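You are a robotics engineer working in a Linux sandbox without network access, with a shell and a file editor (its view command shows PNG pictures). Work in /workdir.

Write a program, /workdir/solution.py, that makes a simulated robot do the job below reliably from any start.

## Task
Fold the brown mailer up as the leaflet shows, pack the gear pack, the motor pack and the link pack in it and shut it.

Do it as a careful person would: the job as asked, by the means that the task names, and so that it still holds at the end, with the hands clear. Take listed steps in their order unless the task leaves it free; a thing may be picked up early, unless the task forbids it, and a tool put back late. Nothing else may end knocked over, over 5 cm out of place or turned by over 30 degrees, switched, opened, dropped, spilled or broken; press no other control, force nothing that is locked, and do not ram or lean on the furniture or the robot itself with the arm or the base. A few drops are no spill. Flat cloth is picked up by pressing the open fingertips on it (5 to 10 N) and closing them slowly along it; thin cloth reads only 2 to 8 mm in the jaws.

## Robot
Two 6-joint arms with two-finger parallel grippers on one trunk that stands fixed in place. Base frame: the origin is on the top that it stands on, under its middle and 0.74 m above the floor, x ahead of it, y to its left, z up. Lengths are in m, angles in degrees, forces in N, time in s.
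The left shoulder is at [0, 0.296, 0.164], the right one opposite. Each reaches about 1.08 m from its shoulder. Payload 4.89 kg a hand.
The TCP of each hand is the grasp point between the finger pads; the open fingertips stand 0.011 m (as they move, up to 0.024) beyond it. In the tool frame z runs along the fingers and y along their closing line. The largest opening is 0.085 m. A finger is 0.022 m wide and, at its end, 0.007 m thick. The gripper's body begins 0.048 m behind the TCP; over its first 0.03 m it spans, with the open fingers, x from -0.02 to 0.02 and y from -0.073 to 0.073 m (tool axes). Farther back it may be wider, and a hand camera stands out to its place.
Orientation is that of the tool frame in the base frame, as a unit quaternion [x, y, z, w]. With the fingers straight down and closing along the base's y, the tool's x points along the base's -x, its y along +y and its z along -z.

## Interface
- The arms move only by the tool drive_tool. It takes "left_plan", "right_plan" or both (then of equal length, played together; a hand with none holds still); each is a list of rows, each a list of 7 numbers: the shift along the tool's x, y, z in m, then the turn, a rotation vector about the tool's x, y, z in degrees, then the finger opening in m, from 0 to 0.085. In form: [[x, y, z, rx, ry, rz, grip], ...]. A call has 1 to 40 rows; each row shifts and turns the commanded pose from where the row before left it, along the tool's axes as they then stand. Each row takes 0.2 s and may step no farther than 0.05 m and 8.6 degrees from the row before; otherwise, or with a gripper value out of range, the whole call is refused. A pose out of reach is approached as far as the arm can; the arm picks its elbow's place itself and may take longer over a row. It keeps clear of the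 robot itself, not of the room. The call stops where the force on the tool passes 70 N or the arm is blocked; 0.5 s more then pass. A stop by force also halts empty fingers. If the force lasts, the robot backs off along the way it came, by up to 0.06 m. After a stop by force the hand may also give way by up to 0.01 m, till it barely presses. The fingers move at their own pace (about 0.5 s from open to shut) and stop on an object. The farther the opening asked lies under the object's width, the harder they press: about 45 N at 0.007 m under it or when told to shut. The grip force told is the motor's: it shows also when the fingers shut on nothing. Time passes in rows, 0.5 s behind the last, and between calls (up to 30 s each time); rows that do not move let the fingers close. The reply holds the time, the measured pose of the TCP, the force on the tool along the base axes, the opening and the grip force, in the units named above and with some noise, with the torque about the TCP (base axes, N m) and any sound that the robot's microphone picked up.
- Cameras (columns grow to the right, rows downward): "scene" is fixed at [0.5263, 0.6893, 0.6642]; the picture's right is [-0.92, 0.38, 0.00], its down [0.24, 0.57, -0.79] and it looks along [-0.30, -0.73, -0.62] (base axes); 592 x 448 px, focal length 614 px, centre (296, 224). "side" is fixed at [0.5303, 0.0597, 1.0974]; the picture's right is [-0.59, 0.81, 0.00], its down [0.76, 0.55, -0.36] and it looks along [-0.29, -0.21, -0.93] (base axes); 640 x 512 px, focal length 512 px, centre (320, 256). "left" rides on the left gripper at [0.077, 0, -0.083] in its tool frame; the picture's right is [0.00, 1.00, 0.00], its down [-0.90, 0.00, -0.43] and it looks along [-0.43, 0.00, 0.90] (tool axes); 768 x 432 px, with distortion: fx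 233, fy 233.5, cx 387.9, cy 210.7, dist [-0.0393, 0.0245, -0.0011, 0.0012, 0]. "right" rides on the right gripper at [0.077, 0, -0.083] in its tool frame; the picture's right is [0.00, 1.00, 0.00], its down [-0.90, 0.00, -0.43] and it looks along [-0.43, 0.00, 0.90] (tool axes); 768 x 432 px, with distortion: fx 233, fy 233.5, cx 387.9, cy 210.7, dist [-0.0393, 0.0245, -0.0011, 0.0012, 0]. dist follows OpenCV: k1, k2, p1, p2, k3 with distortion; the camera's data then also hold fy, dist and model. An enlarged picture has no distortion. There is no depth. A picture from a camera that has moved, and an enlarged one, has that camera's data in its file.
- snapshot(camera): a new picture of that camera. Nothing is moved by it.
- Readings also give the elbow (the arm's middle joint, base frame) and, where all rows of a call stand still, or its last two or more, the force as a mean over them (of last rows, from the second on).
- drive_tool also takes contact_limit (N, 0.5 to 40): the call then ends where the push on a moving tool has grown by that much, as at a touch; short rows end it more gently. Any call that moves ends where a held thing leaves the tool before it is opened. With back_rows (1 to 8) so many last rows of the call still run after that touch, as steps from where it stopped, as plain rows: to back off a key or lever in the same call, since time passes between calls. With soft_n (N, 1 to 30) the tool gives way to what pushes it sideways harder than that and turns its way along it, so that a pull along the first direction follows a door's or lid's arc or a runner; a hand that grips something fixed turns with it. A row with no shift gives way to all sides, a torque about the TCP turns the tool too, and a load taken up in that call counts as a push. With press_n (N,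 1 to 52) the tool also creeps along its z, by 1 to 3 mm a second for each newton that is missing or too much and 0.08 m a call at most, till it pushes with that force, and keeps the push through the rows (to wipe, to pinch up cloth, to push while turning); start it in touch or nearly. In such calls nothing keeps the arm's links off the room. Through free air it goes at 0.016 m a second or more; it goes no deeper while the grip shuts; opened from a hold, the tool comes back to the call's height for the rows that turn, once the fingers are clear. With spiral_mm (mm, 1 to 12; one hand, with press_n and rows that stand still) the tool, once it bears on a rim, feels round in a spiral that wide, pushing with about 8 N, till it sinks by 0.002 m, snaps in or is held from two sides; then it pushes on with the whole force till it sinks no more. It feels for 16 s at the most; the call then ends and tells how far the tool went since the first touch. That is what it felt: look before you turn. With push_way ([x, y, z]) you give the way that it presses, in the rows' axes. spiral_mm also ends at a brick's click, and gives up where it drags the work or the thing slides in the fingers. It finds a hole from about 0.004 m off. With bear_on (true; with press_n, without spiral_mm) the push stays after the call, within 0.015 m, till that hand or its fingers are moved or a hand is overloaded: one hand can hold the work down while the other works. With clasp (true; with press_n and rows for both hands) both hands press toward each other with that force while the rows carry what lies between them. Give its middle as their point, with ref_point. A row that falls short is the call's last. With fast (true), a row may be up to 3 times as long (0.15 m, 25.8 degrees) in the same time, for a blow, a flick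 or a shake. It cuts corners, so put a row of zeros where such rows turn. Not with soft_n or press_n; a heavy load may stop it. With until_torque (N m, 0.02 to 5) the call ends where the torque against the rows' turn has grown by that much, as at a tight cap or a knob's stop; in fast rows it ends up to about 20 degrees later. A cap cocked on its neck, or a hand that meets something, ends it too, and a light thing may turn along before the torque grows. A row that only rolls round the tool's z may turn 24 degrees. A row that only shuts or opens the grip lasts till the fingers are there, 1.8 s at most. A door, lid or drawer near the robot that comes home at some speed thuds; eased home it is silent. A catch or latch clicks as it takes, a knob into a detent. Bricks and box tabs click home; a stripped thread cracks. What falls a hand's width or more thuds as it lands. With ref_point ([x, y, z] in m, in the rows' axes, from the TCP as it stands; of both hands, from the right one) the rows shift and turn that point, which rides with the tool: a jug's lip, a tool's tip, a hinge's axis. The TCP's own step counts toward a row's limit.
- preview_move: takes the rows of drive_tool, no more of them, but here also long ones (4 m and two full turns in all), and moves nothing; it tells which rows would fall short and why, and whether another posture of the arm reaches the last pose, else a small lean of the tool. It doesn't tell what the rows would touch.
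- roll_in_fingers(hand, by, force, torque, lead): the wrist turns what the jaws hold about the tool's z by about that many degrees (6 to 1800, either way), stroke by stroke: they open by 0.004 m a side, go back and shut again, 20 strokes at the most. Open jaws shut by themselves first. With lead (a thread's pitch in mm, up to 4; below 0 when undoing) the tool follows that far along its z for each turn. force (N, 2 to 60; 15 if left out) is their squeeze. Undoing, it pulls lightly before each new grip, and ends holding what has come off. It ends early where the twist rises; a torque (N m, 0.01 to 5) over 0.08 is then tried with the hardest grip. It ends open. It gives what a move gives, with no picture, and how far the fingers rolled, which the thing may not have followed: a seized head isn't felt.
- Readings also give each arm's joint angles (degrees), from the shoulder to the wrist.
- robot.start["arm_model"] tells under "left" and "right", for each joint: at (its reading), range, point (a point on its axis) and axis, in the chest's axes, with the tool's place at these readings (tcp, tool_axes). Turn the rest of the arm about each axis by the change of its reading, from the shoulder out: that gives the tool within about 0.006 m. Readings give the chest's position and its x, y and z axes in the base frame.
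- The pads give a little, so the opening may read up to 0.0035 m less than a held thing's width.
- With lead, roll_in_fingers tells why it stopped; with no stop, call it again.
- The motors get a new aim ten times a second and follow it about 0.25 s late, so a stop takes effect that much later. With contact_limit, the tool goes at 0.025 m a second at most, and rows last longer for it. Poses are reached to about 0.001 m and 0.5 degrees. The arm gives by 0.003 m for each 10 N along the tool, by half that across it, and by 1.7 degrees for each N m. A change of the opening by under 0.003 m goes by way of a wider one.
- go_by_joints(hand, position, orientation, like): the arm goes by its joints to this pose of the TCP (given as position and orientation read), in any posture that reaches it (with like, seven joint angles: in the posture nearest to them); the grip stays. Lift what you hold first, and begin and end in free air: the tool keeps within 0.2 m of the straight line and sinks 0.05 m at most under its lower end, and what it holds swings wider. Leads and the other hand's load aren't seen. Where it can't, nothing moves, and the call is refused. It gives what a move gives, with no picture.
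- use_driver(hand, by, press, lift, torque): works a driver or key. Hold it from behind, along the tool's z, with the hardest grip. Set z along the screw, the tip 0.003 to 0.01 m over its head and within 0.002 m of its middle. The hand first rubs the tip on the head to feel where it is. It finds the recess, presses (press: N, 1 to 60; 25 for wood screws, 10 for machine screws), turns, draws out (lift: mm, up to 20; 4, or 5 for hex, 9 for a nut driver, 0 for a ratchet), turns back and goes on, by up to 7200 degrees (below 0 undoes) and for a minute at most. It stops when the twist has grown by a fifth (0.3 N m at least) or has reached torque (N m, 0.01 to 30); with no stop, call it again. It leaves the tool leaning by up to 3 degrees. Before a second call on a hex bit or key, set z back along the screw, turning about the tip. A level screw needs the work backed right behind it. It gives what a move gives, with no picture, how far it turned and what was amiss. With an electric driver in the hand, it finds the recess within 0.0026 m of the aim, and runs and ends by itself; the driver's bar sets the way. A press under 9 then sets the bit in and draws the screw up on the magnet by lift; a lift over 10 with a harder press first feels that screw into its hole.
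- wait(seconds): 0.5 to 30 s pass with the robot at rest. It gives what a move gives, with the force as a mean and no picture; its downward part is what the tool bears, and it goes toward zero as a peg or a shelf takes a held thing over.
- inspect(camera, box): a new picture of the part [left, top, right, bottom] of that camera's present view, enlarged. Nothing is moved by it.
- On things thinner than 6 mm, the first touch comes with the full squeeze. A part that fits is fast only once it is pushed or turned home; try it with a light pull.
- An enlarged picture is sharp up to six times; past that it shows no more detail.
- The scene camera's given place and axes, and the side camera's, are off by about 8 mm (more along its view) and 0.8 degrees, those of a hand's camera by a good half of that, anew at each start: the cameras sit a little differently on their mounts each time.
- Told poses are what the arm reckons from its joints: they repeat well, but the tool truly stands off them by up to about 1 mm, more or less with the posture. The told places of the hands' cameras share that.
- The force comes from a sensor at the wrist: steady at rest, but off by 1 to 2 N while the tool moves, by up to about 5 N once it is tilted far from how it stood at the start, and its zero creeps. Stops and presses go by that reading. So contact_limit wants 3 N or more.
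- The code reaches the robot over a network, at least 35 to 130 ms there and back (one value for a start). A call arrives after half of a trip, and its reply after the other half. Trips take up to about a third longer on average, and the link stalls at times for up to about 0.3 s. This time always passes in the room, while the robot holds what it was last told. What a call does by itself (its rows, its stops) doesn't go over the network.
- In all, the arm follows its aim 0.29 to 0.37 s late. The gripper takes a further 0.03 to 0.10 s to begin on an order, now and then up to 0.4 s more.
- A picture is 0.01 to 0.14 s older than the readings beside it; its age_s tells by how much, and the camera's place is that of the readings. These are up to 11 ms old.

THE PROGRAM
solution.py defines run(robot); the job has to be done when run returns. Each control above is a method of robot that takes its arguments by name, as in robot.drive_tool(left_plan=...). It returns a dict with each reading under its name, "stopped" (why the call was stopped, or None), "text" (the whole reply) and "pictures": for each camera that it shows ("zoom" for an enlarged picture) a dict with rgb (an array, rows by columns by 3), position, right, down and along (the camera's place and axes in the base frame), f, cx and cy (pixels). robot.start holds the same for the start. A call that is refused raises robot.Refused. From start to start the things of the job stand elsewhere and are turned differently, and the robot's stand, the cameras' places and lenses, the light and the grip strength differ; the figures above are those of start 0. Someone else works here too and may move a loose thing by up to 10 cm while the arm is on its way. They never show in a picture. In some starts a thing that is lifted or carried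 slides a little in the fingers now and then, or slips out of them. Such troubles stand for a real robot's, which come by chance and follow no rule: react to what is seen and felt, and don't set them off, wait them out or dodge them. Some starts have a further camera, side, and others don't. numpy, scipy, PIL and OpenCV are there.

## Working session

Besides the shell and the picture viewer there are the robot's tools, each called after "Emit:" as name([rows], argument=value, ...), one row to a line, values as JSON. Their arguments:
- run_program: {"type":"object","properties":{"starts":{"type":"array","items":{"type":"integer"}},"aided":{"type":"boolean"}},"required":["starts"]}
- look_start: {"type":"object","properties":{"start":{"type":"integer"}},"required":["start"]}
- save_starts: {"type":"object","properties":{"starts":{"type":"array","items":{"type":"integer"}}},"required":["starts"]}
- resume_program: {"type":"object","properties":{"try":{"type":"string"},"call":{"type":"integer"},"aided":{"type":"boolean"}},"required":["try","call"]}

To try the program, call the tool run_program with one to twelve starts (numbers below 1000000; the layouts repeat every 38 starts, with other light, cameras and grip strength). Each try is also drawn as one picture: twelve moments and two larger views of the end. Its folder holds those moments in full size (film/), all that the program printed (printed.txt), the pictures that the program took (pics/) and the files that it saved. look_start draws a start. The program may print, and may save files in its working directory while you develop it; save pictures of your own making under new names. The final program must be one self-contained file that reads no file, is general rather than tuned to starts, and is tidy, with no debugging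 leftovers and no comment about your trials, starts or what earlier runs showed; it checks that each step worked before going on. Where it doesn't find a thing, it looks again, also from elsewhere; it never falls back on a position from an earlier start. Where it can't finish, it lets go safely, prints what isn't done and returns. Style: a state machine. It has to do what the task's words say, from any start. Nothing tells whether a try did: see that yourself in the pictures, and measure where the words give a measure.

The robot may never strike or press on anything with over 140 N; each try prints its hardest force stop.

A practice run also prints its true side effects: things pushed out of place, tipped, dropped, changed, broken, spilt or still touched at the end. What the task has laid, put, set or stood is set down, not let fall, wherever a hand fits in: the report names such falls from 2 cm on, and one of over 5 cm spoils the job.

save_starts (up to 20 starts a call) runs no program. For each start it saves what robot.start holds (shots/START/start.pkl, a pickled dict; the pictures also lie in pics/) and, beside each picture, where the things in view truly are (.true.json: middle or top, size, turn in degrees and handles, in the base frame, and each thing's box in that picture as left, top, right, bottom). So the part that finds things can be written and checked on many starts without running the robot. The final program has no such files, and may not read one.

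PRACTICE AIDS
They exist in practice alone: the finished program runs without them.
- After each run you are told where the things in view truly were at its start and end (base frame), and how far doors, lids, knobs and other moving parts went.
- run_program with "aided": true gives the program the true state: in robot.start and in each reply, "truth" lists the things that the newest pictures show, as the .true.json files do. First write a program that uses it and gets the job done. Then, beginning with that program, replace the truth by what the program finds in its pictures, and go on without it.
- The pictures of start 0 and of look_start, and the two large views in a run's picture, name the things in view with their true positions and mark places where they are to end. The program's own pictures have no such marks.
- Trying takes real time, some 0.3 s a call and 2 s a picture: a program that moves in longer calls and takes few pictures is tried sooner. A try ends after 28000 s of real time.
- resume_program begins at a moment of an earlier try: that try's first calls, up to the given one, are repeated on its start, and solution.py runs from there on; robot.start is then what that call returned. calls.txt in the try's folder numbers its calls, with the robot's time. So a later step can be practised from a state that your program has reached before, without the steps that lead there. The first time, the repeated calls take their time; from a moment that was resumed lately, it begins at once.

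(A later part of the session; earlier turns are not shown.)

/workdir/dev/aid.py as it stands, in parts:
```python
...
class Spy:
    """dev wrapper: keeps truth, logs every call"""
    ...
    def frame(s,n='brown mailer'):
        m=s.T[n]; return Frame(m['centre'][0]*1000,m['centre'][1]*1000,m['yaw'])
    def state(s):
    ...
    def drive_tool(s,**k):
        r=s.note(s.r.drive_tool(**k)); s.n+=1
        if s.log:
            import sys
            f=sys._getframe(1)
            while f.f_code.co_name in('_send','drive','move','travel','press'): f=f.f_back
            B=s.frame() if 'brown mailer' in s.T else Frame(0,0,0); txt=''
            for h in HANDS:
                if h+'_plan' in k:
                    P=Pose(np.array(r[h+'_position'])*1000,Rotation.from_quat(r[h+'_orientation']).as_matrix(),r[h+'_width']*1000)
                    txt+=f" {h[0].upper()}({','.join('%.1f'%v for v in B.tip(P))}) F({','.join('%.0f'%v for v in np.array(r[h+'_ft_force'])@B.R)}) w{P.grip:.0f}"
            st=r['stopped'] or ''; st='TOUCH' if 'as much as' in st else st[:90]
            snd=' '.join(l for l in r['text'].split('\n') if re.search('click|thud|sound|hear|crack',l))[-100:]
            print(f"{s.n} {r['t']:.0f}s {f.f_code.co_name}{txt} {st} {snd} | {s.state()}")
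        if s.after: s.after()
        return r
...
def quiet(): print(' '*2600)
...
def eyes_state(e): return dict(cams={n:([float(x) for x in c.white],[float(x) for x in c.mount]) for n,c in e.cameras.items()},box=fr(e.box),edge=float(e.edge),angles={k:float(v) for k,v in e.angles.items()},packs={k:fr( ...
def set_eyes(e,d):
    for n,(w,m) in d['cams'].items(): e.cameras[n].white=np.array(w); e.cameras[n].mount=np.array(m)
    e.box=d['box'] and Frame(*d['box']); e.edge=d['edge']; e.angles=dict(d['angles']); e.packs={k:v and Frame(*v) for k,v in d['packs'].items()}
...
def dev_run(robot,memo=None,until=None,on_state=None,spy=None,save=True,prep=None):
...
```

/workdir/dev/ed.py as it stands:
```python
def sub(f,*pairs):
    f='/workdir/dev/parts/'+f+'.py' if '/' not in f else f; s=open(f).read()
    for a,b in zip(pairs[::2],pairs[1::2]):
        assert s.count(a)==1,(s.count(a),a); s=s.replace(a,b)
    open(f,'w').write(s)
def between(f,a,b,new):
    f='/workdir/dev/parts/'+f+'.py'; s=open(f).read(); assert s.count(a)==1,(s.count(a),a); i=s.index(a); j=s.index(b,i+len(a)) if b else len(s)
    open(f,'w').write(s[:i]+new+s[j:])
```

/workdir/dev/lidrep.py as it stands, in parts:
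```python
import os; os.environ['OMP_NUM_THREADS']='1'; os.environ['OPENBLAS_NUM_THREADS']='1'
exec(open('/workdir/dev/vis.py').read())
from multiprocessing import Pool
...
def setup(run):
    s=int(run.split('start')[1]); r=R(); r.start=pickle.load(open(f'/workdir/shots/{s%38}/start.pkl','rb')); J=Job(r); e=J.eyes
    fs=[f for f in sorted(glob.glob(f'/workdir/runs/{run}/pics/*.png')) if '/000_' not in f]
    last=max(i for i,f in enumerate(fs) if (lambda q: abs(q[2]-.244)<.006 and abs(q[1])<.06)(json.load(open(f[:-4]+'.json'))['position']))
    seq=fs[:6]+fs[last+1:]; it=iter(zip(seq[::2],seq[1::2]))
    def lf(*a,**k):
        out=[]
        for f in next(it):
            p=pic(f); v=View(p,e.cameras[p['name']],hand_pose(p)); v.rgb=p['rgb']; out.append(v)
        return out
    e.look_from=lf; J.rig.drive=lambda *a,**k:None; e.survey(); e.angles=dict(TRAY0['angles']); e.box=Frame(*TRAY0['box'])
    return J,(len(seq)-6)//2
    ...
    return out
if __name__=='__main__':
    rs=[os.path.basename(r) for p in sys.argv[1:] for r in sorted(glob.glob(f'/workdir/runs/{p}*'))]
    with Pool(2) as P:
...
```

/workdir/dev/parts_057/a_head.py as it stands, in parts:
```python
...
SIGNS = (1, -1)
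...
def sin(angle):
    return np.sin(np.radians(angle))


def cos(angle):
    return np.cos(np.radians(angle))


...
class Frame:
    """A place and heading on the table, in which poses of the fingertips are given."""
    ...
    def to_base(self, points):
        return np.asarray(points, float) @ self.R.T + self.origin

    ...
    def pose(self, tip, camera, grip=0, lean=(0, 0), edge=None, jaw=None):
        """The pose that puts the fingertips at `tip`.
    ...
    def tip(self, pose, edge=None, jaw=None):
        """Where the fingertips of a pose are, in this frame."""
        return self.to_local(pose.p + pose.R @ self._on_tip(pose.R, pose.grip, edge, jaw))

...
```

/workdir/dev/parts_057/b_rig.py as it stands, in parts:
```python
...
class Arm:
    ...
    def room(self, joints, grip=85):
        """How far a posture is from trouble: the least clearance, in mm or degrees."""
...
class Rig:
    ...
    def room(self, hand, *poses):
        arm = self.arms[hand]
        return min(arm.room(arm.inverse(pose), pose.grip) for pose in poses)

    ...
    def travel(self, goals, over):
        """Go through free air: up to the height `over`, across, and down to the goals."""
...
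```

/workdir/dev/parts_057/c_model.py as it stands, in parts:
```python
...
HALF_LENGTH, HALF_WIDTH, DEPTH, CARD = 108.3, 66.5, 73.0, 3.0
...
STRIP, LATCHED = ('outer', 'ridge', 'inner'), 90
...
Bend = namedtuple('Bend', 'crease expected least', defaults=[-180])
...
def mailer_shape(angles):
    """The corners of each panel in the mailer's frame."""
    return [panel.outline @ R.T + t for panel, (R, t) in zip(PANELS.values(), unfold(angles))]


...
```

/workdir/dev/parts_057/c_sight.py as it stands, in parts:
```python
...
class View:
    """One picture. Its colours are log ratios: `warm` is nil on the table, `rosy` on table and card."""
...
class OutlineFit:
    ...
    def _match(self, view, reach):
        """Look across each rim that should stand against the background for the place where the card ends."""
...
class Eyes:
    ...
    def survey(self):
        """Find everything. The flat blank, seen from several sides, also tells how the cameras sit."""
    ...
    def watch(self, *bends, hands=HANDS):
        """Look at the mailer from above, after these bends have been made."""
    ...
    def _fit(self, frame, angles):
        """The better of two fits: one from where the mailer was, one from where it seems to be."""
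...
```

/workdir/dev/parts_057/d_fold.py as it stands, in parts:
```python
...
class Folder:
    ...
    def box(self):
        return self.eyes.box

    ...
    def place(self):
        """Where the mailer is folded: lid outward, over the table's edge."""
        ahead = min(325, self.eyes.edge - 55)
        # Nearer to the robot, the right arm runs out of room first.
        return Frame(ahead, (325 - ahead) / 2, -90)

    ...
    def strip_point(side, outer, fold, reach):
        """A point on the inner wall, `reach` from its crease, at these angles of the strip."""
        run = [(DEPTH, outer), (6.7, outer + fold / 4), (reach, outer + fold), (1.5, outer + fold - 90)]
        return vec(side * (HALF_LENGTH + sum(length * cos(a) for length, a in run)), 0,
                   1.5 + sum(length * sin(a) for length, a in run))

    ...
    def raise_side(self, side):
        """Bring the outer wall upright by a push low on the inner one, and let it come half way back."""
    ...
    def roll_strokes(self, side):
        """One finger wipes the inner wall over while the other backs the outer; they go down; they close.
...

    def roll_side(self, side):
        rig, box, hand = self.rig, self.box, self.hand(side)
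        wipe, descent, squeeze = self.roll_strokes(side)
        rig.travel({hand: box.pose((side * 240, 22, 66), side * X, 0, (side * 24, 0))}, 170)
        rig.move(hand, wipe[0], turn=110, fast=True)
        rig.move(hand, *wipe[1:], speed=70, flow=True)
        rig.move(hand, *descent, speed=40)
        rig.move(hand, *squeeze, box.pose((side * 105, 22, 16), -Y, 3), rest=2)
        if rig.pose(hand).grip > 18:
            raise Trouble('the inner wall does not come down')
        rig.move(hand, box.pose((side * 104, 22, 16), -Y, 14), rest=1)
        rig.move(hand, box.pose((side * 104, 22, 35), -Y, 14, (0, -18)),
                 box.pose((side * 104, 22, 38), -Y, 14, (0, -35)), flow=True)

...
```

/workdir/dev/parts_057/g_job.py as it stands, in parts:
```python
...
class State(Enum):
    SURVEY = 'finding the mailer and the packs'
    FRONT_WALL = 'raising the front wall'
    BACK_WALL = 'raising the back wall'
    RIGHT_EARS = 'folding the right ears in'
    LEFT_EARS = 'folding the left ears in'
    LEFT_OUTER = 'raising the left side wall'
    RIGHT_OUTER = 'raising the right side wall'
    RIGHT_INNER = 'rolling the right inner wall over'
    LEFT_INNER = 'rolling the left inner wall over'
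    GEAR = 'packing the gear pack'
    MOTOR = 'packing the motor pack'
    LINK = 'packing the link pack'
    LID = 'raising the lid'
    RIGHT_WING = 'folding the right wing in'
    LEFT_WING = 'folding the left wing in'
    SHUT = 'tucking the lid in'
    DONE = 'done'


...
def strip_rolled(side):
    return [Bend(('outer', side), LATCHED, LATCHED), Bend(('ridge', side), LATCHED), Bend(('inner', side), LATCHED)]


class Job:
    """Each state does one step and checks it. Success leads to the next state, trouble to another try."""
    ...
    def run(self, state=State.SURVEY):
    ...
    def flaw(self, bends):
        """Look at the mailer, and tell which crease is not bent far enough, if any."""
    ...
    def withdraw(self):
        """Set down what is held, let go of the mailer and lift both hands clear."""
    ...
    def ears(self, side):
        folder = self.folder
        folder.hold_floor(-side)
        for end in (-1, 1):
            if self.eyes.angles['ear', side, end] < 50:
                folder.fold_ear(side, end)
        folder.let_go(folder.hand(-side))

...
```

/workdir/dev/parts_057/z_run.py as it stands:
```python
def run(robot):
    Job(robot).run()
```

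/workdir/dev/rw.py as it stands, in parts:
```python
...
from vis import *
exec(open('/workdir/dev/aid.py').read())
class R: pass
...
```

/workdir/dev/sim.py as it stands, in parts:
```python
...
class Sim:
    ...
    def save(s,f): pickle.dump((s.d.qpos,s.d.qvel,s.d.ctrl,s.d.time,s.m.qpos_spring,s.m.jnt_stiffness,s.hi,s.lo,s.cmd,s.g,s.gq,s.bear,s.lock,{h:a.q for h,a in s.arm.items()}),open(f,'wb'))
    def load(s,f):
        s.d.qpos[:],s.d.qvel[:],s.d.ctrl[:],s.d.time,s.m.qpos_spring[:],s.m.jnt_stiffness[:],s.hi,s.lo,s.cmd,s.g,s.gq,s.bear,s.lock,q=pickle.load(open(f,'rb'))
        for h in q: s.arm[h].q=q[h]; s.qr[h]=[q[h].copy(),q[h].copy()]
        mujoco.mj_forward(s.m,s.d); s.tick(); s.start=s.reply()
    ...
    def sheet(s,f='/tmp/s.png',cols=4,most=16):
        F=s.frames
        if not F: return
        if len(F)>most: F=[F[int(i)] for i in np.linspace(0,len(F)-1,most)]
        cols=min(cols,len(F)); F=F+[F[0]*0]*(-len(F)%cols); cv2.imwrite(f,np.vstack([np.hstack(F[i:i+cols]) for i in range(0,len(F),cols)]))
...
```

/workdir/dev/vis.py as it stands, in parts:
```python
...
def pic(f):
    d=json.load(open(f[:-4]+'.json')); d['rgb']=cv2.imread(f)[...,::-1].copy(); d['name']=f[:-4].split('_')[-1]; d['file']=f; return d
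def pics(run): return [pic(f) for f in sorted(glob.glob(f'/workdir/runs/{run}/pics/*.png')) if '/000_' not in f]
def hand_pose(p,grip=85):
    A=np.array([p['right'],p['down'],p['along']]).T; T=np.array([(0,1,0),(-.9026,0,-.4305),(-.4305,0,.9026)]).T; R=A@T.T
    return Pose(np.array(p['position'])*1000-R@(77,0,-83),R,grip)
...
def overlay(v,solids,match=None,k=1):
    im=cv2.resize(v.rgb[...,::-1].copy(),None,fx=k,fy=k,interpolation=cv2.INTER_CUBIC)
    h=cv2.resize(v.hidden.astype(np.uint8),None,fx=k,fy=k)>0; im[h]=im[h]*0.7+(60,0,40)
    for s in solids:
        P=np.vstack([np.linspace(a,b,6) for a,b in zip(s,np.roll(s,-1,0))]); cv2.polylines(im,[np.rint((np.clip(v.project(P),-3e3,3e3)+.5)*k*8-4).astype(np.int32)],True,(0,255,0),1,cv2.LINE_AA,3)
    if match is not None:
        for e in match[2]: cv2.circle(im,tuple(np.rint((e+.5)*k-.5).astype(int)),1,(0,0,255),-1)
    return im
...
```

View /workdir/runs/058_start529/film.png

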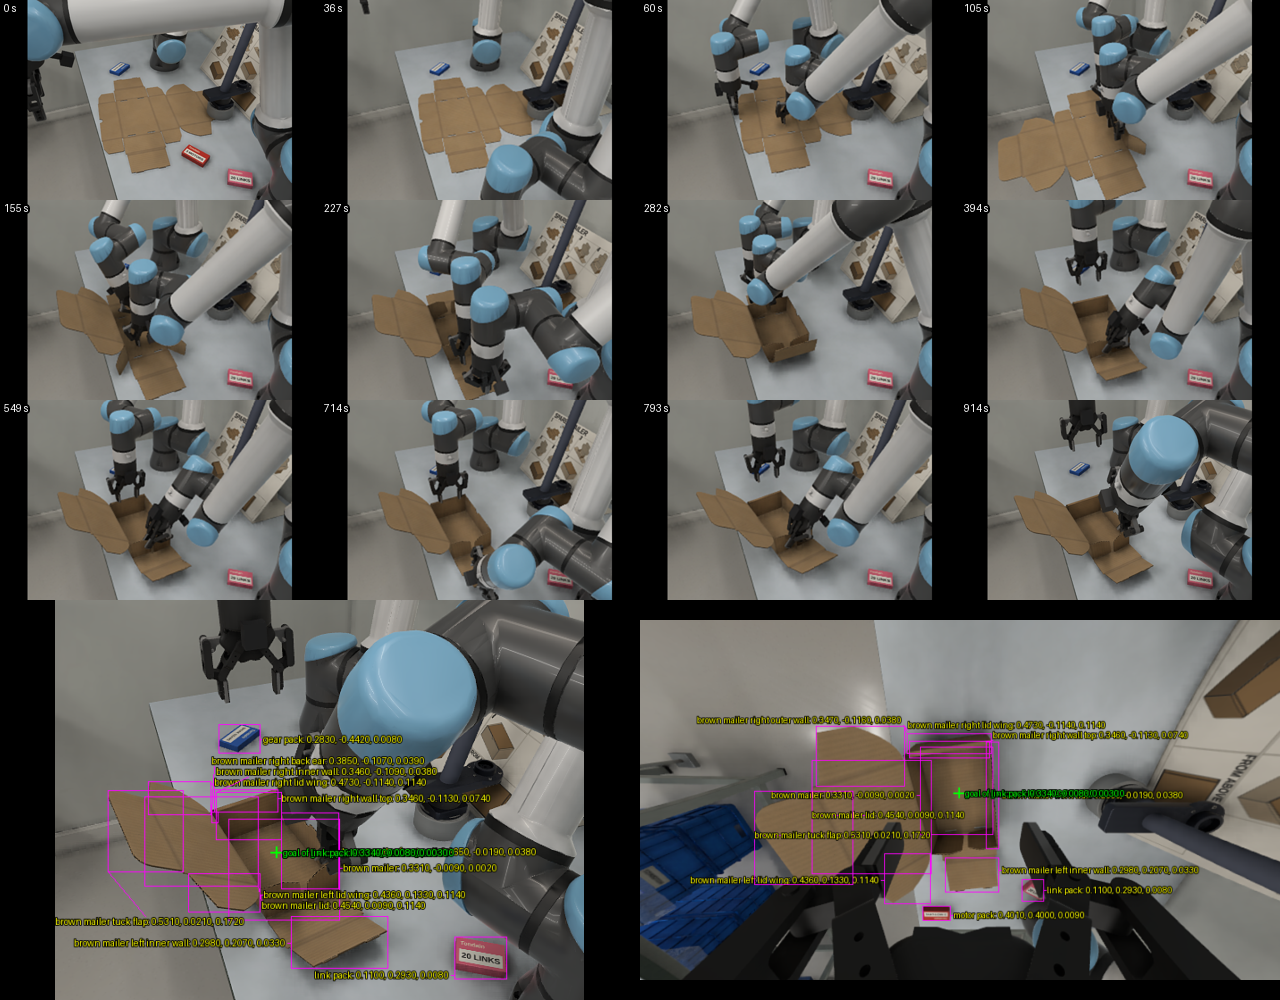

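```bash
cd /workdir && cat > dev/striprep.py <<'E'
import os; os.environ['OMP_NUM_THREADS']='1'; os.environ['OPENBLAS_NUM_THREADS']='1'
exec(open('/workdir/dev/vis.py').read())
from multiprocessing import Pool
cv2.setNumThreads(1)
class R: pass
def setup(run):
    s=int(run.split('start')[1]); r=R(); r.start=pickle.load(open(f'/workdir/shots/{s%38}/start.pkl','rb')); J=Job(r); e=J.eyes
    fs=[f for f in sorted(glob.glob(f'/workdir/runs/{run}/pics/*.png')) if '/000_' not in f]
    num=lambda f:int(os.path.basename(f)[:3])
    pairs=[(a,b) for a,b in zip(fs,fs[1:]) if 'left' in a[-9:] and 'right' in b[-10:] and num(b)==num(a)+1]
    pos=lambda f:json.load(open(f[:-4]+'.json'))['position']
    pairs=pairs[:3]+[p for p in pairs[3:] if abs(pos(p[0])[2]-.314)<.004 and abs(json.load(open(p[0][:-4]+'.json'))['right'][0])>.99]
    it=iter(pairs)
    def lf(*a,**k):
        out=[]
        for f in next(it):
            p=pic(f); v=View(p,e.cameras[p['name']],hand_pose(p)); v.rgb=p['rgb']; v.n=num(f); out.append(v)
        return out
    e.look_from=lf; J.rig.drive=lambda *a,**k:None; e.survey()
    return J
def strip(e,s):
    a=[e.angles[n,s] for n in STRIP]; c=np.cumsum(a); L=np.array((73,6.7,73.5))
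    return f"{a[0]:.0f}/{a[1]:.0f}/{a[2]:.0f} tip({108.3+L@cos(c):.0f},{1.5+L@sin(c):.0f})"
def upto(run):
    J=setup(run); e=J.eyes; S=State; e.watch(); e.watch(*J.states[S.FRONT_WALL][1]); e.box=J.folder.place(); out=run[-3:]
    for st in list(S)[2:8]:
        e.watch(*J.states[st][1])
        if st is S.LEFT_OUTER: out+=f' L {strip(e,-1)}'
        if st is S.RIGHT_OUTER: out+=f' | R {strip(e,1)}'
        if st is S.RIGHT_INNER: out+=f' | L {strip(e,-1)} box {e.box.origin[:2].round()} {e.box.yaw:.0f} #{e.views[1].n}'
    return J,out
def job(run):
    try: return upto(run)[1]
    except Exception as t: return run+' '+repr(t)[:40]
if __name__=='__main__':
    rs=[os.path.basename(r) for p in sys.argv[1:] for r in sorted(glob.glob(f'/workdir/runs/{p}*'))]
    with Pool(2) as P:
        for o in P.imap(job,rs): print(o,flush=True)
E
python3 dev/striprep.py 057 058; sed -n 60,90p dev/aid.py | cut -c1-220
```

```text
471 L 45/11/23 tip(178,131) | R 45/7/22 tip(184,129) | L 40/10/22 tip(192,123) box [329.   1.] -91 #225
486 L 44/11/24 tip(179,130) | R 45/7/22 tip(183,130) | L 39/17/26 tip(180,125) box [326.  -7.] -89 #253
487 L 44/10/23 tip(180,130) | R 44/10/23 tip(179,130) | L 36/14/23 tip(193,120) box [322.  -3.] -88 #219
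492 L 44/11/24 tip(180,130) | R 44/11/23 tip(180,130) | L 39/14/24 tip(187,124) box [325.  -1.] -89 #218
494 L 47/6/20 tip(183,131) | R 47/7/22 tip(179,132) | L 43/9/24 tip(184,128) box [328.  -2.] -90 #220
497 L 44/12/23 tip(179,130) | R 43/12/23 tip(180,129) | L 41/18/24 tip(176,128) box [328.   3.] -89 #216
501 L 45/8/24 tip(180,130) | R 45/7/22 tip(184,129) | L 40/4/20 tip(201,120) box [327.   2.] -91 #234
505 L 44/13/20 tip(180,130) | R 45/7/22 tip(184,129) | L 38/14/23 tip(190,123) box [324.  -3.] -89 #264
509 L 44/9/24 tip(181,129) | R 45/7/22 tip(184,129) | L 34/10/27 tip(197,116) box [326.  -3.] -89 #230
057_start510 Trouble('the mailer does not look as it 
057_start518 Trouble('the mailer does not look as it 
527 L 44/7/22 tip(186,128) | R 44/12/23 tip(179,130) | L 38/5/20 tip(203,117) box [311.   5.] -90 #218
495 L 47/7/21 tip(181,131) | R 44/12/23 tip(179,130) | L 44/12/27 tip(174,131) box [328.   2.] -90 #215
058_start496 Trouble('the mailer does not look as it 
498 L 44/9/23 tip(182,129) | R 67/4/24 tip(133,148) | L 38/4/19 tip(206,115) box [324.   0.] -89 #257
500 L 44/11/24 tip(180,129) | R 45/7/22 tip(184,129) | L 34/11/25 tip(199,116) box [327.  -1.] -88 #240
503 L 47/5/19 tip(186,130) | R 45/7/22 tip(183,130) | L 42/4/18 tip(199,122) box [329.  -1.] -90 #243
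507 L 45/10/23 tip(179,130) | R 46/8/22 tip(180,131) | L 35/18/24 tip(189,120) box [328.  -3.] -89 #216
512 L 44/12/22 tip(179,130) | R 44/11/24 tip(179,130) | L 39/17/21 tip(187,124) box [328.  -1.] -89 #227
514 L 43/13/22 tip(180,129) | R 44/11/23 tip(180,130) | L 36/24/22 tip(180,123) box [329.  -1.] -90 #215
058_start516 Trouble('the mailer does not look as it 
520 L 45/7/22 tip(186,128) | R 47/6/21 tip(183,130) | L 40/5/20 tip(200,120) box [329.   2.] -89 #214
522 L 43/13/22 tip(180,129) | R 46/7/22 tip(181,131) | L 39/17/21 tip(186,124) box [315.  -5.] -89 #220
529 L 44/11/22 tip(182,129) | R 47/5/20 tip(186,129) | L 41/15/20 tip(187,125) box [322.  -2.] -90 #216
        return v
    def watch2(*cr,**k):
        LOG['watch'].append((len(LOG['looks']),eyes_state(e),[tuple(c) for c in cr],k))
        try: watch(*cr,**k)
        finally:
            out=f'   SEE ({e.box.origin[0]:.0f},{e.box.origin[1]:.0f},{e.box.yaw:.1f}) q={getattr(OutlineFit,"last",0):.2f}'
            if 'brown mailer' in spy.T: B=spy.frame(); d=B.to_local(e.box.origin); out+=f' err({d[0]:.1f},{d[1]:.1f},{wrap(e.box.yaw-B.yaw):.1f})'
            for n,a in e.angles.items():
                if n!='floor':
                    t=spy.T.get(tname(n),{}).get('now')
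                    if (abs(a-t)>3 if t is not None else abs(a-LOG['watch'][-1][1]['angles'][n])>4) or n in [c[0] for c in cr]: out+=' '+''.join(w[0] for w in tname(n).split()).upper()+f'={a:.0f}'+(f'/{t:.0f}' if t is no
            print(out)
    e.look,e.watch=look2,watch2
    if not hasattr(OutlineFit,'last'):
        init=OutlineFit.__init__; OutlineFit.last=0
        def init2(s,*a,**k): init(s,*a,**k); OutlineFit.last=s.share
        OutlineFit.__init__=init2
    for st,(step,bn,nxt) in list(job.states.items()):
        def step2(st=st,step=step):
            m=dict(state=st.name,call=spy.n+(memo['call'] if memo else 0),eyes=eyes_state(e),grips={h:float(job.rig.aim[h].grip) for h in HANDS}); LOG['states'].append(m); dump()
            print('==',st.name,m['call'])
            if on_state: on_state(m)
            if st.name==until: raise Halt
            return step()
        job.states[st]=step2,bn,nxt
    if prep: prep(job,spy)
    try:
        if memo:
            set_eyes(e,memo['eyes'])
            if e.edge==np.inf: job.folder=TightCloser(job.rig,e)
            for h in HANDS: job.rig.aim[h]=job.rig.aim[h]._replace(grip=memo['grips'][h])
```

```bash
cd /workdir && awk 'NR>=215&&NR<=236{printf "%s:%.1f ", $1, $2-p} {p=$2}' runs/058_start529/calls.txt; echo; awk 'NR>=214&&NR<=235{printf "%s:%.1f ", $1, $2-p} {p=$2}' runs/058_start514/calls.txt; echo; cat > /tmp/s1.py <<'E'
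__name__='x'
exec(open('/workdir/dev/striprep.py').read())
J,o=upto('058_start529'); e=J.eyes; print(o)
f=e._fit(e.box,e.angles); print(f.share,{k:round(v) for k,v in e.angles.items()})
sheet([overlay(v,[f.frame.to_base(s) for s in mailer_shape(f.angles)],f._match(v,3),k=2)[230:860,450:1080] for v in e.views],2)
exec(open('/workdir/dev/aid.py').read())
open('/workdir/dev/e9.py','w').write('MEMO='+repr(dict(state='LEFT_INNER',call=216,eyes=eyes_state(e),grips={'left':85.,'right':85.}))+'''
def run(robot):
    quiet(); spy=Spy(robot); print(spy.state())
    def after():
        if spy.n>12: raise Halt
    spy.after=after
    dev_run(robot,MEMO,spy=spy)
''')
E
python3 /tmp/s1.py; dev/build dev/e9.py
```

```text
215:1.2 216:1.8 217:1.6 218:1.7 219:1.6 220:1.9 221:2.8 222:1.1 223:0.8 224:1.1 225:1.0 226:1.7 227:6.8 228:1.1 229:1.8 230:1.1 231:1.8 232:2.7 233:0.1 234:0.0 235:1.7 236:1.1 
214:1.7 215:2.8 216:1.3 217:2.0 218:1.8 219:0.1 220:3.4 221:1.0 222:2.4 223:0.1 224:1.4 225:1.9 226:2.1 227:1.7 228:2.8 229:1.8 230:2.7 231:1.4 232:1.8 233:0.1 234:2.9 235:0.1 
529 L 44/11/22 tip(182,129) | R 47/5/20 tip(186,129) | L 41/15/20 tip(187,125) box [322.  -2.] -90 #216
0.7522935779816514 {'floor': 0, ('wall', 1): 84, ('wall', -1): 90, 'lid': -44, 'tuck': -1, ('ear', 1, 1): 84, ('ear', 1, -1): 86, ('outer', 1): 90, ('ridge', 1): 90, ('inner', 1): 90, ('wing', 1): -1, ('ear', -1, 1): 85, ('ear', -1, -1): 85, ('outer', -1): 41, ('ridge', -1): 15, ('inner', -1): 20, ('wing', -1): -4}
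2059 solution.py
```

View /tmp/a.png

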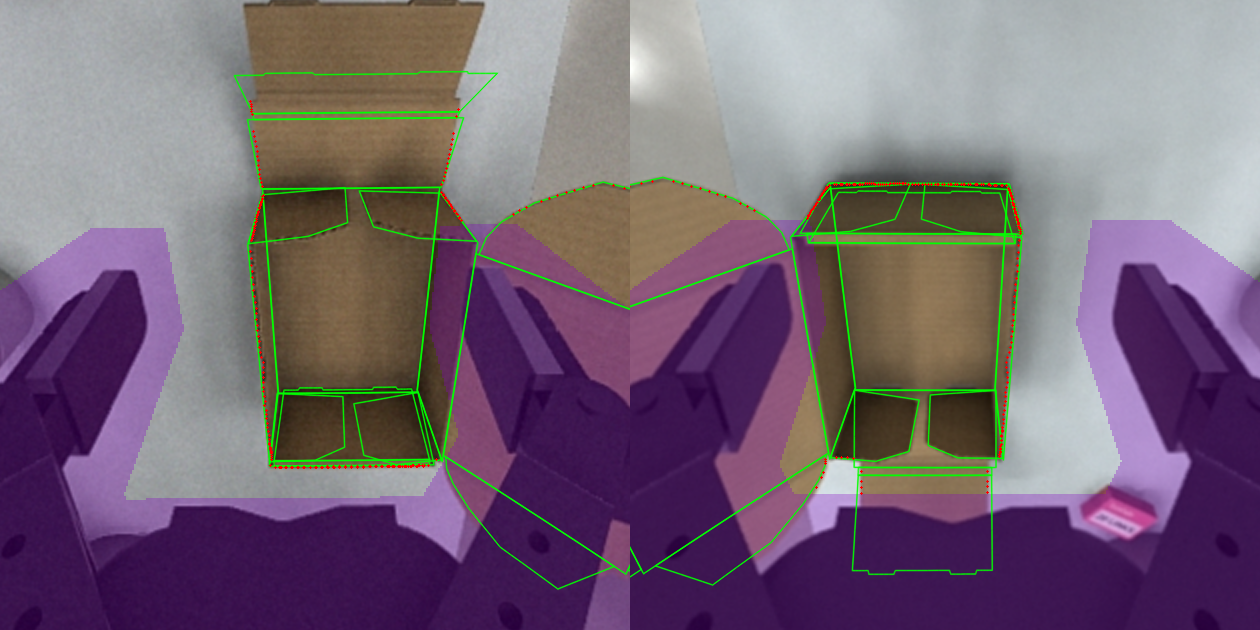

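Emit:
resume_program(try="058_start529", call=216, aided=true)

```text
start 529: the program ran to its end; ended at 429 s after 13 calls; force stops 0; side effects: order left back ear is still touched; picture: runs/059_start529/film.png
truly, at the start (base frame, m): brown mailer middle [0.307, -0.095, 0.002], turned 83.0 degrees; gear pack middle [0.283, -0.442, 0.008], turned 39.0 degrees; brown mailer inside top [0.303, -0.095, 0.003], turned 83.0 degrees; motor pack middle [0.191, 0.168, 0.009], turned 121.0 degrees; link pack middle [0.11, 0.293, 0.008], turned 146.0 degrees; brown mailer left front ear middle [0.391, -0.242, 0.002], turned to -0.0 degrees (shut 90.0, open 0.0); brown mailer left inner wall middle [0.278, -0.318, 0.002], turned to 0.0 degrees (shut 90.0, open 0.0); brown mailer left wall top middle [0.283, -0.279, 0.002], turned to 0.0 degrees (shut 90.0, open 0.0); brown mailer left outer wall middle [0.288, -0.239, 0.002], turned to 0.0 degrees (shut 90.0, open 0.0); brown mailer right front ear middle [0.425, 0.026, 0.002], turned to -0.0 degrees (shut 90.0, open 0.0); brown mailer front wall middle [0.409, -0.108, 0.002], turned to 0.0 degrees (shut 90.0, open 0.0); brown mailer right inner wall middle [0.336, 0.127, 0.002], turned to 0.0 degrees (shut 90.0, open 0.0); brown mailer right wall top middle [0.331, 0.088, 0.002], turned to 0.0 degrees (shut 90.0, open 0.0); brown mailer right outer wall middle [0.325, 0.049, 0.002], turned to -0.0 degrees (shut 90.0, open 0.0); brown mailer left back ear middle [0.189, -0.216, 0.002], turned to 0.0 degrees (shut 90.0, open 0.0)
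truly, at the end (base frame, m): brown mailer middle [0.32, -0.003, 0.002], turned -90.0 degrees; gear pack middle [0.283, -0.442, 0.008], turned 39.0 degrees; brown mailer inside top [0.324, -0.003, 0.003], turned -90.0 degrees; motor pack middle [0.401, 0.4, 0.009], turned -1.0 degrees; link pack middle [0.11, 0.293, 0.008], turned 146.0 degrees; brown mailer left back ear middle [0.359, 0.105, 0.039], turned to 85.2 degrees (shut 90.0, open 0.0); brown mailer right wall top middle [0.321, -0.108, 0.074], turned to 93.2 degrees (shut 90.0, open 0.0); brown mailer left front ear middle [0.284, 0.103, 0.036], turned to 87.8 degrees (shut 90.0, open 0.0); brown mailer left outer wall middle [0.32, 0.141, 0.009], turned to 12.3 degrees (shut 90.0, open 0.0); brown mailer right inner wall middle [0.321, -0.104, 0.038], turned to 86.2 degrees (shut 90.0, open 0.0); brown mailer right outer wall middle [0.321, -0.112, 0.038], turned to 89.6 degrees (shut 90.0, open 0.0); brown mailer right back ear middle [0.36, -0.108, 0.039], turned to 89.6 degrees (shut 90.0, open 0.0); brown mailer right front ear middle [0.285, -0.108, 0.036], turned to 89.6 degrees (shut 90.0, open 0.0); brown mailer left wall top middle [0.32, 0.18, 0.018], turned to 6.3 degrees (shut 90.0, open 0.0); brown mailer left inner wall middle [0.319, 0.212, 0.041], turned to 18.7 degrees (shut 90.0, open 0.0); brown mailer back wall middle [0.39, -0.003, 0.038], turned to 85.2 degrees (shut 90.0, open 0.0)
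truly, parts that move: brown mailer left front ear turns from 90 (shut) to 0 (open) degrees: -0 at the start, -76 to 151.3 on the way, 87.8 at the end; brown mailer left inner wall turns from 90 (shut) to 0 (open) degrees: 0 at the start, -0.5 to 40.5 on the way, 18.7 at the end; brown mailer left wall top turns from 90 (shut) to 0 (open) degrees: 0 at the start, 0 to 19.1 on the way, 6.3 at the end; brown mailer left outer wall turns from 90 (shut) to 0 (open) degrees: 0 at the start, -0.1 to 90.5 on the way, 12.3 at the end; brown mailer right front ear turns from 90 (shut) to 0 (open) degrees: -0 at the start, -76 to 150.4 on the way, 89.6 at the end; brown mailer front wall turns from 90 (shut) to 0 (open) degrees: 0 at the start, 0 to 160.7 on the way, 91 at the end; brown mailer right inner wall turns from 90 (shut) to 0 (open) degrees: 0 at the start, -0.4 to 119.2 on the way, 86.2 at the end; brown mailer right wall top turns from 90 (shut) to 0 (open) degrees: 0 at the start, 0 to 94.6 on the way, 93.2 at the end
                                                                                                                                                                                                                                                                                                                                                                                                                                                                                                                                                                                                                                                                                                                                                                                                                                                                                                                                                                                                                                                                                                                                                                                                                                                                                                                                                                                                     
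brown(320,-3,2,-90,0) gear (283,-442,8,39,0) motor(401,400,9,-1,0) link (110,293,8,146,0) LBE=86 LFE=88 LOW=15 LWT=5 RWT=93 LIW=17 BW=85 FW=91 RIW=86 ROW=90 LLW=-1
== LEFT_INNER 218
3 409s hold_down R(103.7,1.4,106.1) F(-1,0,0) w60   | RBE=90 RFE=90
4 410s hold_down R(104.4,1.5,78.5) F(-0,0,1) w60   | 
5 412s hold_down R(103.8,2.1,75.6) F(1,-0,17) w61   | RBE=90
6 416s roll_side L(-240.4,25.4,67.3) F(-1,0,0) w0   | LOW=14
7 418s roll_side L(-228.3,25.2,59.0) F(-0,-0,1) w52   | LOW=4 LIW=16
8 421s roll_side L(-88.2,24.5,62.4) F(-1,0,-0) w52   | LBE=84 LOW=12 LWT=6
9 423s roll_side L(-97.6,24.7,16.4) F(-0,-0,0) w29   | LIW=19
10 425s roll_side L(-105.5,24.7,16.7) F(1,0,-0) w3   | LBE=89
11 426s roll_side L(-104.4,24.2,16.4) F(-0,0,-0) w14   | LBE=84
12 428s roll_side L(-104.2,24.4,38.8) F(0,1,0) w14   | LBE=85
13 429s let_go R(103.4,2.0,90.9) F(-1,1,1) w61 stopped in row 2 (right hand): the held thing left the tool; the commanded pose is now the  | RBE=90
END brown(320,-3,2,-90,0) gear (283,-442,8,39,0) motor(401,400,9,-1,0) link (110,293,8,146,0) LBE=85 LFE=88 LOW=12 LWT=6 RWT=93 LIW=19 BW=85 FW=91 RIW=86 ROW=90 LLW=-1 RBE=90 RFE=90
```

```bash
cd /workdir && python3 - <<'E'
from PIL import Image
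fs=[f'runs/058_start529/pics/{n}_left.png' for n in (160,189,215)]+['runs/058_start514/pics/214_left.png']
W=Image.new('RGB',(260*4,300))
for k,f in enumerate(fs): W.paste(Image.open(f).crop((270,90,530,390)),(260*k,0))
W.save('/tmp/a.png')
E
cat > /tmp/ct.py <<'E'
import sys,re
def show(run,a,b):
    T={}
    for l in open(f'/workdir/runs/{run}/calls.txt'):
        m=re.match(r'(\d+) ([\d.]+) s (\w+)',l)
        if m: T[int(m[1])]=(float(m[2]),m[3])
    print(run,' '.join(f"{n}:{T[n][0]-T[n-1][0]:.1f}"+('*' if T[n][1]=='snapshot' else '') for n in range(a,b+1)))
for a in sys.argv[1:]:
    r,x,y=a.split(','); show(r,int(x),int(y))
E
grep snapshot runs/058_start529/calls.txt | awk '{printf "%s@%s ",$1,$2}'; echo; grep snapshot runs/058_start514/calls.txt | awk '{printf "%s@%s ",$1,$2}' | cut -c1-330
```

```text
3@5.3 4@5.4 6@8.1 7@8.2 9@10.7 10@10.8 13@15.2 23@38.3 25@43.8 26@43.9 30@48.8 47@83.5 48@83.6 55@101.9 71@137.5 72@137.6 88@179.7 89@179.8 105@223.0 106@223.1 130@265.7 131@265.8 156@310.1 157@310.2 180@349.6 181@349.6 233@438.5 234@438.5 286@530.1 287@530.2 339@620.1 340@620.2 349@633.1 350@633.1 402@722.7 403@722.8 455@811.6 456@811.7 465@824.3 466@824.4 
3@5.3 4@5.4 6@8.4 7@8.5 9@11.2 10@11.4 13@15.7 23@36.6 25@42.4 26@42.5 30@47.9 47@84.7 48@84.9 55@104.3 71@141.7 72@141.8 88@186.0 89@186.1 105@230.0 106@230.2 130@276.9 131@277.1 155@323.3 156@323.5 178@371.6 179@371.8 202@409.3 203@409.5 206@414.5 208@417.5 219@439.0 223@445.9 233@463.6 235@466.6 246@487.2 248@491.2 259@513.7 
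```

View /tmp/a.png

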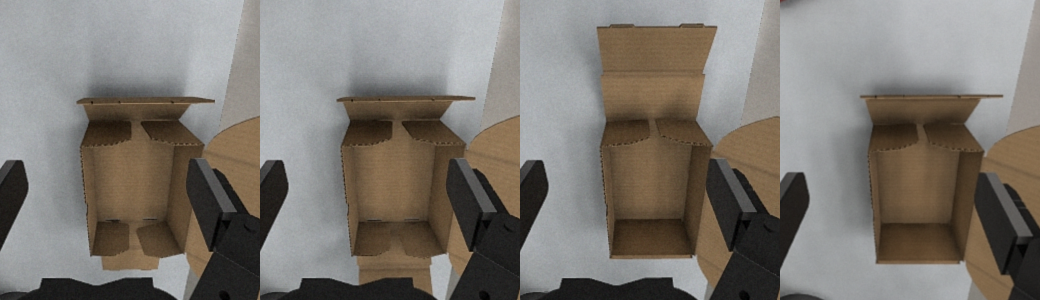

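```bash
cd /workdir && python3 /tmp/ct.py 058_start529,157,181 058_start514,156,179; cat > /tmp/s2.py <<'E'
__name__='x'
exec(open('/workdir/dev/striprep.py').read().replace('list(S)[2:8]','list(S)[2:7]'))
J,o=upto('058_start529'); e=J.eyes; print(o)
exec(open('/workdir/dev/aid.py').read())
open('/workdir/dev/e9.py','w').write('MEMO='+repr(dict(state='RIGHT_INNER',call=157,eyes=eyes_state(e),grips={'left':85.,'right':85.}))+'''
def run(robot):
    spy=Spy(robot); spy.state()
    dev_run(robot,MEMO,spy=spy,until='LEFT_INNER')
''')
E
python3 /tmp/s2.py; dev/build dev/e9.py; sed -n 91,100p dev/aid.py | cut -c1-200
```

```text
058_start529 157:0.1* 158:1.6 159:0.8 160:4.1 161:2.5 162:1.8 163:1.9 164:3.0 165:2.0 166:2.5 167:1.0 168:1.7 169:1.0 170:1.0 171:1.9 172:1.8 173:1.1 174:1.2 175:1.7 176:1.4 177:1.5 178:0.8 179:3.0 180:0.1* 181:0.0*
058_start514 156:0.2* 157:1.7 158:0.9 159:12.8 160:1.8 161:2.0 162:2.0 163:3.2 164:2.8 165:2.0 166:1.2 167:1.8 168:1.1 169:1.1 170:1.6 171:1.4 172:1.7 173:1.8 174:1.6 175:1.5 176:1.0 177:3.0 178:0.1* 179:0.2*
529 L 44/11/22 tip(182,129) | R 47/5/20 tip(186,129)
2056 solution.py
            e.views=e.look(*HANDS); job.run(State[memo['state']])
        else: job.run()
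    except Halt: pass
    finally: dump()
    spy.shown={}; print('END',spy.state())
    return job
```

Emit:
resume_program(try="058_start529", call=157, aided=true)

```text
start 529: the program ran to its end; ended at 353 s after 26 calls; force stops 0; side effects: none; picture: runs/060_start529/film.png
truly, at the start (base frame, m): brown mailer middle [0.307, -0.095, 0.002], turned 83.0 degrees; gear pack middle [0.283, -0.442, 0.008], turned 39.0 degrees; brown mailer inside top [0.303, -0.095, 0.003], turned 83.0 degrees; motor pack middle [0.191, 0.168, 0.009], turned 121.0 degrees; link pack middle [0.11, 0.293, 0.008], turned 146.0 degrees; brown mailer left front ear middle [0.391, -0.242, 0.002], turned to -0.0 degrees (shut 90.0, open 0.0); brown mailer left inner wall middle [0.278, -0.318, 0.002], turned to 0.0 degrees (shut 90.0, open 0.0); brown mailer left wall top middle [0.283, -0.279, 0.002], turned to 0.0 degrees (shut 90.0, open 0.0); brown mailer left outer wall middle [0.288, -0.239, 0.002], turned to 0.0 degrees (shut 90.0, open 0.0); brown mailer right front ear middle [0.425, 0.026, 0.002], turned to -0.0 degrees (shut 90.0, open 0.0); brown mailer front wall middle [0.409, -0.108, 0.002], turned to 0.0 degrees (shut 90.0, open 0.0); brown mailer right inner wall middle [0.336, 0.127, 0.002], turned to 0.0 degrees (shut 90.0, open 0.0); brown mailer right wall top middle [0.331, 0.088, 0.002], turned to 0.0 degrees (shut 90.0, open 0.0); brown mailer right outer wall middle [0.325, 0.049, 0.002], turned to -0.0 degrees (shut 90.0, open 0.0); brown mailer left back ear middle [0.189, -0.216, 0.002], turned to 0.0 degrees (shut 90.0, open 0.0)
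truly, at the end (base frame, m): brown mailer middle [0.33, -0.002, 0.002], turned -90.0 degrees; gear pack middle [0.283, -0.442, 0.008], turned 39.0 degrees; brown mailer inside top [0.334, -0.002, 0.003], turned -90.0 degrees; motor pack middle [0.401, 0.4, 0.009], turned -1.0 degrees; link pack middle [0.11, 0.293, 0.008], turned 146.0 degrees; brown mailer left inner wall middle [0.331, 0.188, 0.08], turned to 19.2 degrees (shut 90.0, open 0.0); brown mailer right wall top middle [0.33, -0.107, 0.075], turned to 87.9 degrees (shut 90.0, open 0.0); brown mailer left wall top middle [0.331, 0.168, 0.046], turned to 6.5 degrees (shut 90.0, open 0.0); brown mailer right lid wing middle [0.454, -0.127, 0.116], turned to 0.2 degrees (shut 90.0, open 0.0); brown mailer left lid wing middle [0.455, 0.122, 0.116], turned to 0.1 degrees (shut 90.0, open 0.0); brown mailer right outer wall middle [0.33, -0.111, 0.038], turned to 89.6 degrees (shut 90.0, open 0.0); brown mailer left front ear middle [0.295, 0.104, 0.036], turned to 87.5 degrees (shut 90.0, open 0.0); brown mailer right front ear middle [0.294, -0.107, 0.036], turned to 89.6 degrees (shut 90.0, open 0.0); brown mailer right inner wall middle [0.33, -0.103, 0.039], turned to 91.5 degrees (shut 90.0, open 0.0); brown mailer left outer wall middle [0.331, 0.136, 0.023], turned to 35.6 degrees (shut 90.0, open 0.0); brown mailer left back ear middle [0.371, 0.106, 0.039], turned to 83.3 degrees (shut 90.0, open 0.0)
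truly, parts that move: brown mailer left front ear turns from 90 (shut) to 0 (open) degrees: -0 at the start, -76 to 151.3 on the way, 87.5 at the end; brown mailer left inner wall turns from 90 (shut) to 0 (open) degrees: 0 at the start, -0.5 to 40.5 on the way, 19.2 at the end; brown mailer left wall top turns from 90 (shut) to 0 (open) degrees: 0 at the start, 0 to 19.1 on the way, 6.5 at the end; brown mailer left outer wall turns from 90 (shut) to 0 (open) degrees: 0 at the start, -0.1 to 90.5 on the way, 35.6 at the end; brown mailer right front ear turns from 90 (shut) to 0 (open) degrees: -0 at the start, -76 to 150.4 on the way, 89.6 at the end; brown mailer front wall turns from 90 (shut) to 0 (open) degrees: 0 at the start, 0 to 160.7 on the way, 91 at the end; brown mailer right inner wall turns from 90 (shut) to 0 (open) degrees: 0 at the start, -0.4 to 119.8 on the way, 91.5 at the end; brown mailer right wall top turns from 90 (shut) to 0 (open) degrees: 0 at the start, 0 to 89 on the way, 87.9 at the end
== RIGHT_INNER 159
3 312s hold_ears L(-105.9,3.7,100.2) F(-0,0,0) w85   | BW=77 FW=87 L=-46
4 313s hold_ears L(-106.9,4.4,79.7) F(-0,0,0) w85   | 
5 322s hold_ears L(-106.0,2.7,70.1) F(-1,2,9) w60   | brown(329,-1,2,-90,0) LOW=31 LBE=84 BW=90 FW=91
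6 324s hold_ears L(-105.9,3.5,68.8) F(0,3,14) w63   | LFE=89 LOW=24 BW=90 FW=92
7 326s roll_side R(241.0,20.5,66.0) F(-1,0,2) w0   | ROW=45 LOW=23
8 328s roll_side R(229.7,20.9,57.3) F(-0,0,1) w52   | 
9 331s roll_side R(87.8,21.9,64.0) F(1,0,4) w54   | RIW=36 RWT=61 RFE=90 ROW=90 LBE=85 RBE=90
10 333s roll_side R(97.2,20.4,16.2) F(-2,0,1) w28   | brown(330,-1,2,-90,0) RIW=98 RWT=65
11 335s roll_side R(105.4,21.0,15.2) F(-5,-1,0) w9   | brown(329,-1,2,-90,0) RIW=115
12 336s roll_side R(105.6,21.2,15.6) F(-2,1,0) w14   | RIW=114 RWT=64 BW=91
13 338s roll_side R(104.8,21.3,38.5) F(-2,1,2) w14   | RIW=116 RWT=59 LFE=90 LOW=26 LBE=86
14 339s let_go L(-109.3,1.4,83.4) F(-0,-0,1) w64 stopped in row 3 (left hand): the held thing left the tool; the commanded pose is now the   | brown(329,-4,2,-90,0) RIW=114 RWT=58 LFE=88 LOW=34 LBE=84 BW=84
15 340s let_go L(-108.2,1.6,152.9) F(-1,1,-1) w62   | FW=91
16 341s seat_side R(105.2,20.2,38.3) F(-0,-0,2) w9   | brown(330,-1,2,-90,0) RIW=120 RWT=60
17 343s seat_side R(104.8,20.5,32.1) F(1,-0,10) w9   | brown(330,-2,2,-90,0) RIW=119 RWT=61
18 344s seat_side R(104.6,22.4,28.5) F(0,-0,2) w9 stopped in row 3 (right hand): the held thing left the tool; the commanded pose is now the  | brown(330,-2,2,-91,0)
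19 345s seat_side R(105.3,22.4,24.9) F(3,3,21) w9   | brown(330,-1,2,-91,0) RIW=113 RWT=67
20 347s seat_side R(106.1,19.6,21.4) F(2,-0,49) w9  heard: click, click | brown(330,-1,2,-90,1) RIW=93 RWT=88
21 348s leave_side R(105.6,19.8,22.0) F(-1,4,18) w26   | brown(331,-1,3,-90,1) RIW=91 RWT=89
22 350s let_go R(105.6,17.4,146.7) F(-1,-1,2) w26   | brown(330,-2,2,-90,0) RWT=88 ROW=90
23 350s _settle R(104.6,21.1,150.3) F(0,-0,2) w26   | 
24 353s look_from L(-179.5,-32.0,220.1) F(0,0,0) w85 R(177.7,-31.6,220.1) F(-1,1,1) w85   | LOW=36
   SEE (328,-3,-90.3) q=0.72 err(1.0,-1.5,-0.3) RBE=82/90 RFE=86/90 ROW=90/90 RWT=90/88 RIW=90/92 LWT=15/6
== LEFT_INNER 183
END brown(330,-2,2,-90,0) gear (283,-442,8,39,0) motor(401,400,9,-1,0) link (110,293,8,146,0) RIW=92 LIW=19 RWT=88 LWT=6 RFE=90 LFE=88 ROW=90 LOW=36 LBE=83 RBE=90 BW=85 FW=91 L=-46
```

```bash
cd /workdir && PYTHONPATH=dev python3 - <<'E'
from ed import *
sub('d_fold','''    def roll_side(self, side):
        rig, box, hand = self.rig, self.box, self.hand(side)
        wipe, descent, squeeze = self.roll_strokes(side)
''','''    def has_sunk(self, side):
        """Whether a raised strip has sunk so far that the hand would come down on top of it."""
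        outer, ridge, inner = (self.eyes.angles[name, side] for name in STRIP)
        return abs(self.strip_point(side, outer, ridge + inner, DEPTH)[0]) > 218

    def roll_side(self, side):
        rig, box, hand = self.rig, self.box, self.hand(side)
        wipe, descent, squeeze = self.roll_strokes(side)
        if self.has_sunk(side):
            rig.travel({hand: box.pose((side * 290, 0, 25), side * X)}, 170)
            self.raise_side(side)
''')
sub('g_job','''    return [Bend(('outer', side), LATCHED, LATCHED), Bend(('ridge', side), LATCHED), Bend(('inner', side), LATCHED)]
''','''    """The right strip is rolled first; meanwhile the left one sinks under the hand that holds its ears."""
    return [Bend(('outer', side), LATCHED, LATCHED), Bend(('ridge', side), LATCHED), Bend(('inner', side), LATCHED),
            *[Bend(('outer', -1), 37)] * (side > 0)]
''')
E
python3 dev/striprep.py 054 055 056 057 058 | grep -v Trouble | awk -F'|' '{split($3,a," "); printf "%s %s %s; ", substr($1,1,3), a[2], a[3]}'; echo
cat > /tmp/s3.py <<'E'
__name__='x'
exec(open('/workdir/dev/striprep.py').read())
J,o=upto('058_start529'); e=J.eyes; print(o,J.folder.has_sunk(-1))
exec(open('/workdir/dev/aid.py').read())
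open('/workdir/dev/e9.py','w').write('MEMO='+repr(dict(state='LEFT_INNER',call=216,eyes=eyes_state(e),grips={'left':85.,'right':85.}))+'''
def run(robot):
    spy=Spy(robot); spy.state()
    def prep(job,spy):
        set_eyes(job.eyes,MEMO['eyes']); job.withdraw(); job.eyes.watch(); MEMO['eyes']=eyes_state(job.eyes)
    dev_run(robot,MEMO,spy=spy,until='GEAR',prep=prep)
''')
for k in range(7):
    J.rig.clicks=0; J.flaw(J.states[State.LEFT_INNER][1]); print(e.views[0].n,strip(e,-1),J.folder.has_sunk(-1),e.box.origin.round(),round(e.box.yaw))
for b in ((325,0,-90),(305,10,-90),(325,0,-82),(325,0,-98)):
    e.box=Frame(*b); print([round(J.rig.room(J.folder.hand(s),e.box.pose((s*290,0,25),s*X))) for s in SIGNS])
E
python3 /tmp/s3.py; dev/build dev/e9.py
```

```text
456 31/14/27 tip(197,114); 458 38/8/16 tip(204,117); 460 32/17/25 tip(195,116); 461 37/17/30 tip(179,124); 462 24/21/29 tip(200,106); 463 38/10/15 tip(204,117); 464 37/9/16 tip(206,115); 465 37/7/17 tip(206,115); 468 23/23/28 tip(201,105); 469 29/19/25 tip(197,112); 470 31/18/24 tip(196,115); 055  ; 473 37/14/23 tip(190,122); 474 39/18/16 tip(190,123); 475 38/9/16 tip(203,117); 476 39/13/18 tip(193,123); 477 34/14/25 tip(196,117); 479 38/11/15 tip(204,117); 480 37/10/15 tip(206,115); 481 38/5/19 tip(206,115); 482 37/16/19 tip(194,120); 483 37/6/20 tip(205,116); 457 36/15/20 tip(195,120); 459 38/8/17 tip(203,118); 466 32/18/24 tip(196,116); 467 36/13/23 tip(194,119); 471 39/7/18 tip(202,118); 478 26/20/29 tip(199,108); 484 39/9/21 tip(196,121); 485 38/11/15 tip(201,118); 488 37/7/18 tip(206,115); 490 37/17/34 tip(173,124); 491 38/14/19 tip(193,122); 493 43/22/13 tip(180,129); 471 37/10/22 tip(197,119); 486 37/17/26 tip(183,123); 487 34/14/24 tip(196,117); 492 37/8/18 tip(205,116); 494 41/5/19 tip(200,120); 497 34/16/23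 tip(194,118); 501 37/4/20 tip(208,114); 505 39/14/23 tip(188,124); 509 37/10/27 tip(191,121); 527 38/6/20 tip(203,117); 495 39/6/20 tip(200,119); 498 37/4/19 tip(208,113); 500 37/11/25 tip(192,121); 503 67/2/20 tip(142,148); 507 38/13/22 tip(193,121); 512 37/14/18 tip(196,120); 514 38/17/18 tip(192,122); 520 39/6/20 tip(200,119); 522 35/12/16 tip(205,114); 529 16/7/13 tip(244,67); 
529 L 44/11/22 tip(182,129) | R 47/5/20 tip(186,129) | L 16/7/13 tip(244,67) box [323.  -2.] -90 #216 True
272 14/4/10 tip(250,56) True [321.  -4.   0.] -89
329 14/4/10 tip(251,55) True [322.  -8.   0.] -85
385 14/4/10 tip(251,54) True [320. -16.   0.] -82
395 14/4/10 tip(251,55) True [324.  -0.   0.] -90
451 12/4/10 tip(252,50) True [320.  -7.   0.] -86
506 12/4/10 tip(252,51) True [319. -15.   0.] -80
516 12/4/10 tip(252,52) True [324.  -0.   0.] -90
[38, 38]
[35, 32]
[48, 29]
[29, 48]
2068 solution.py
```

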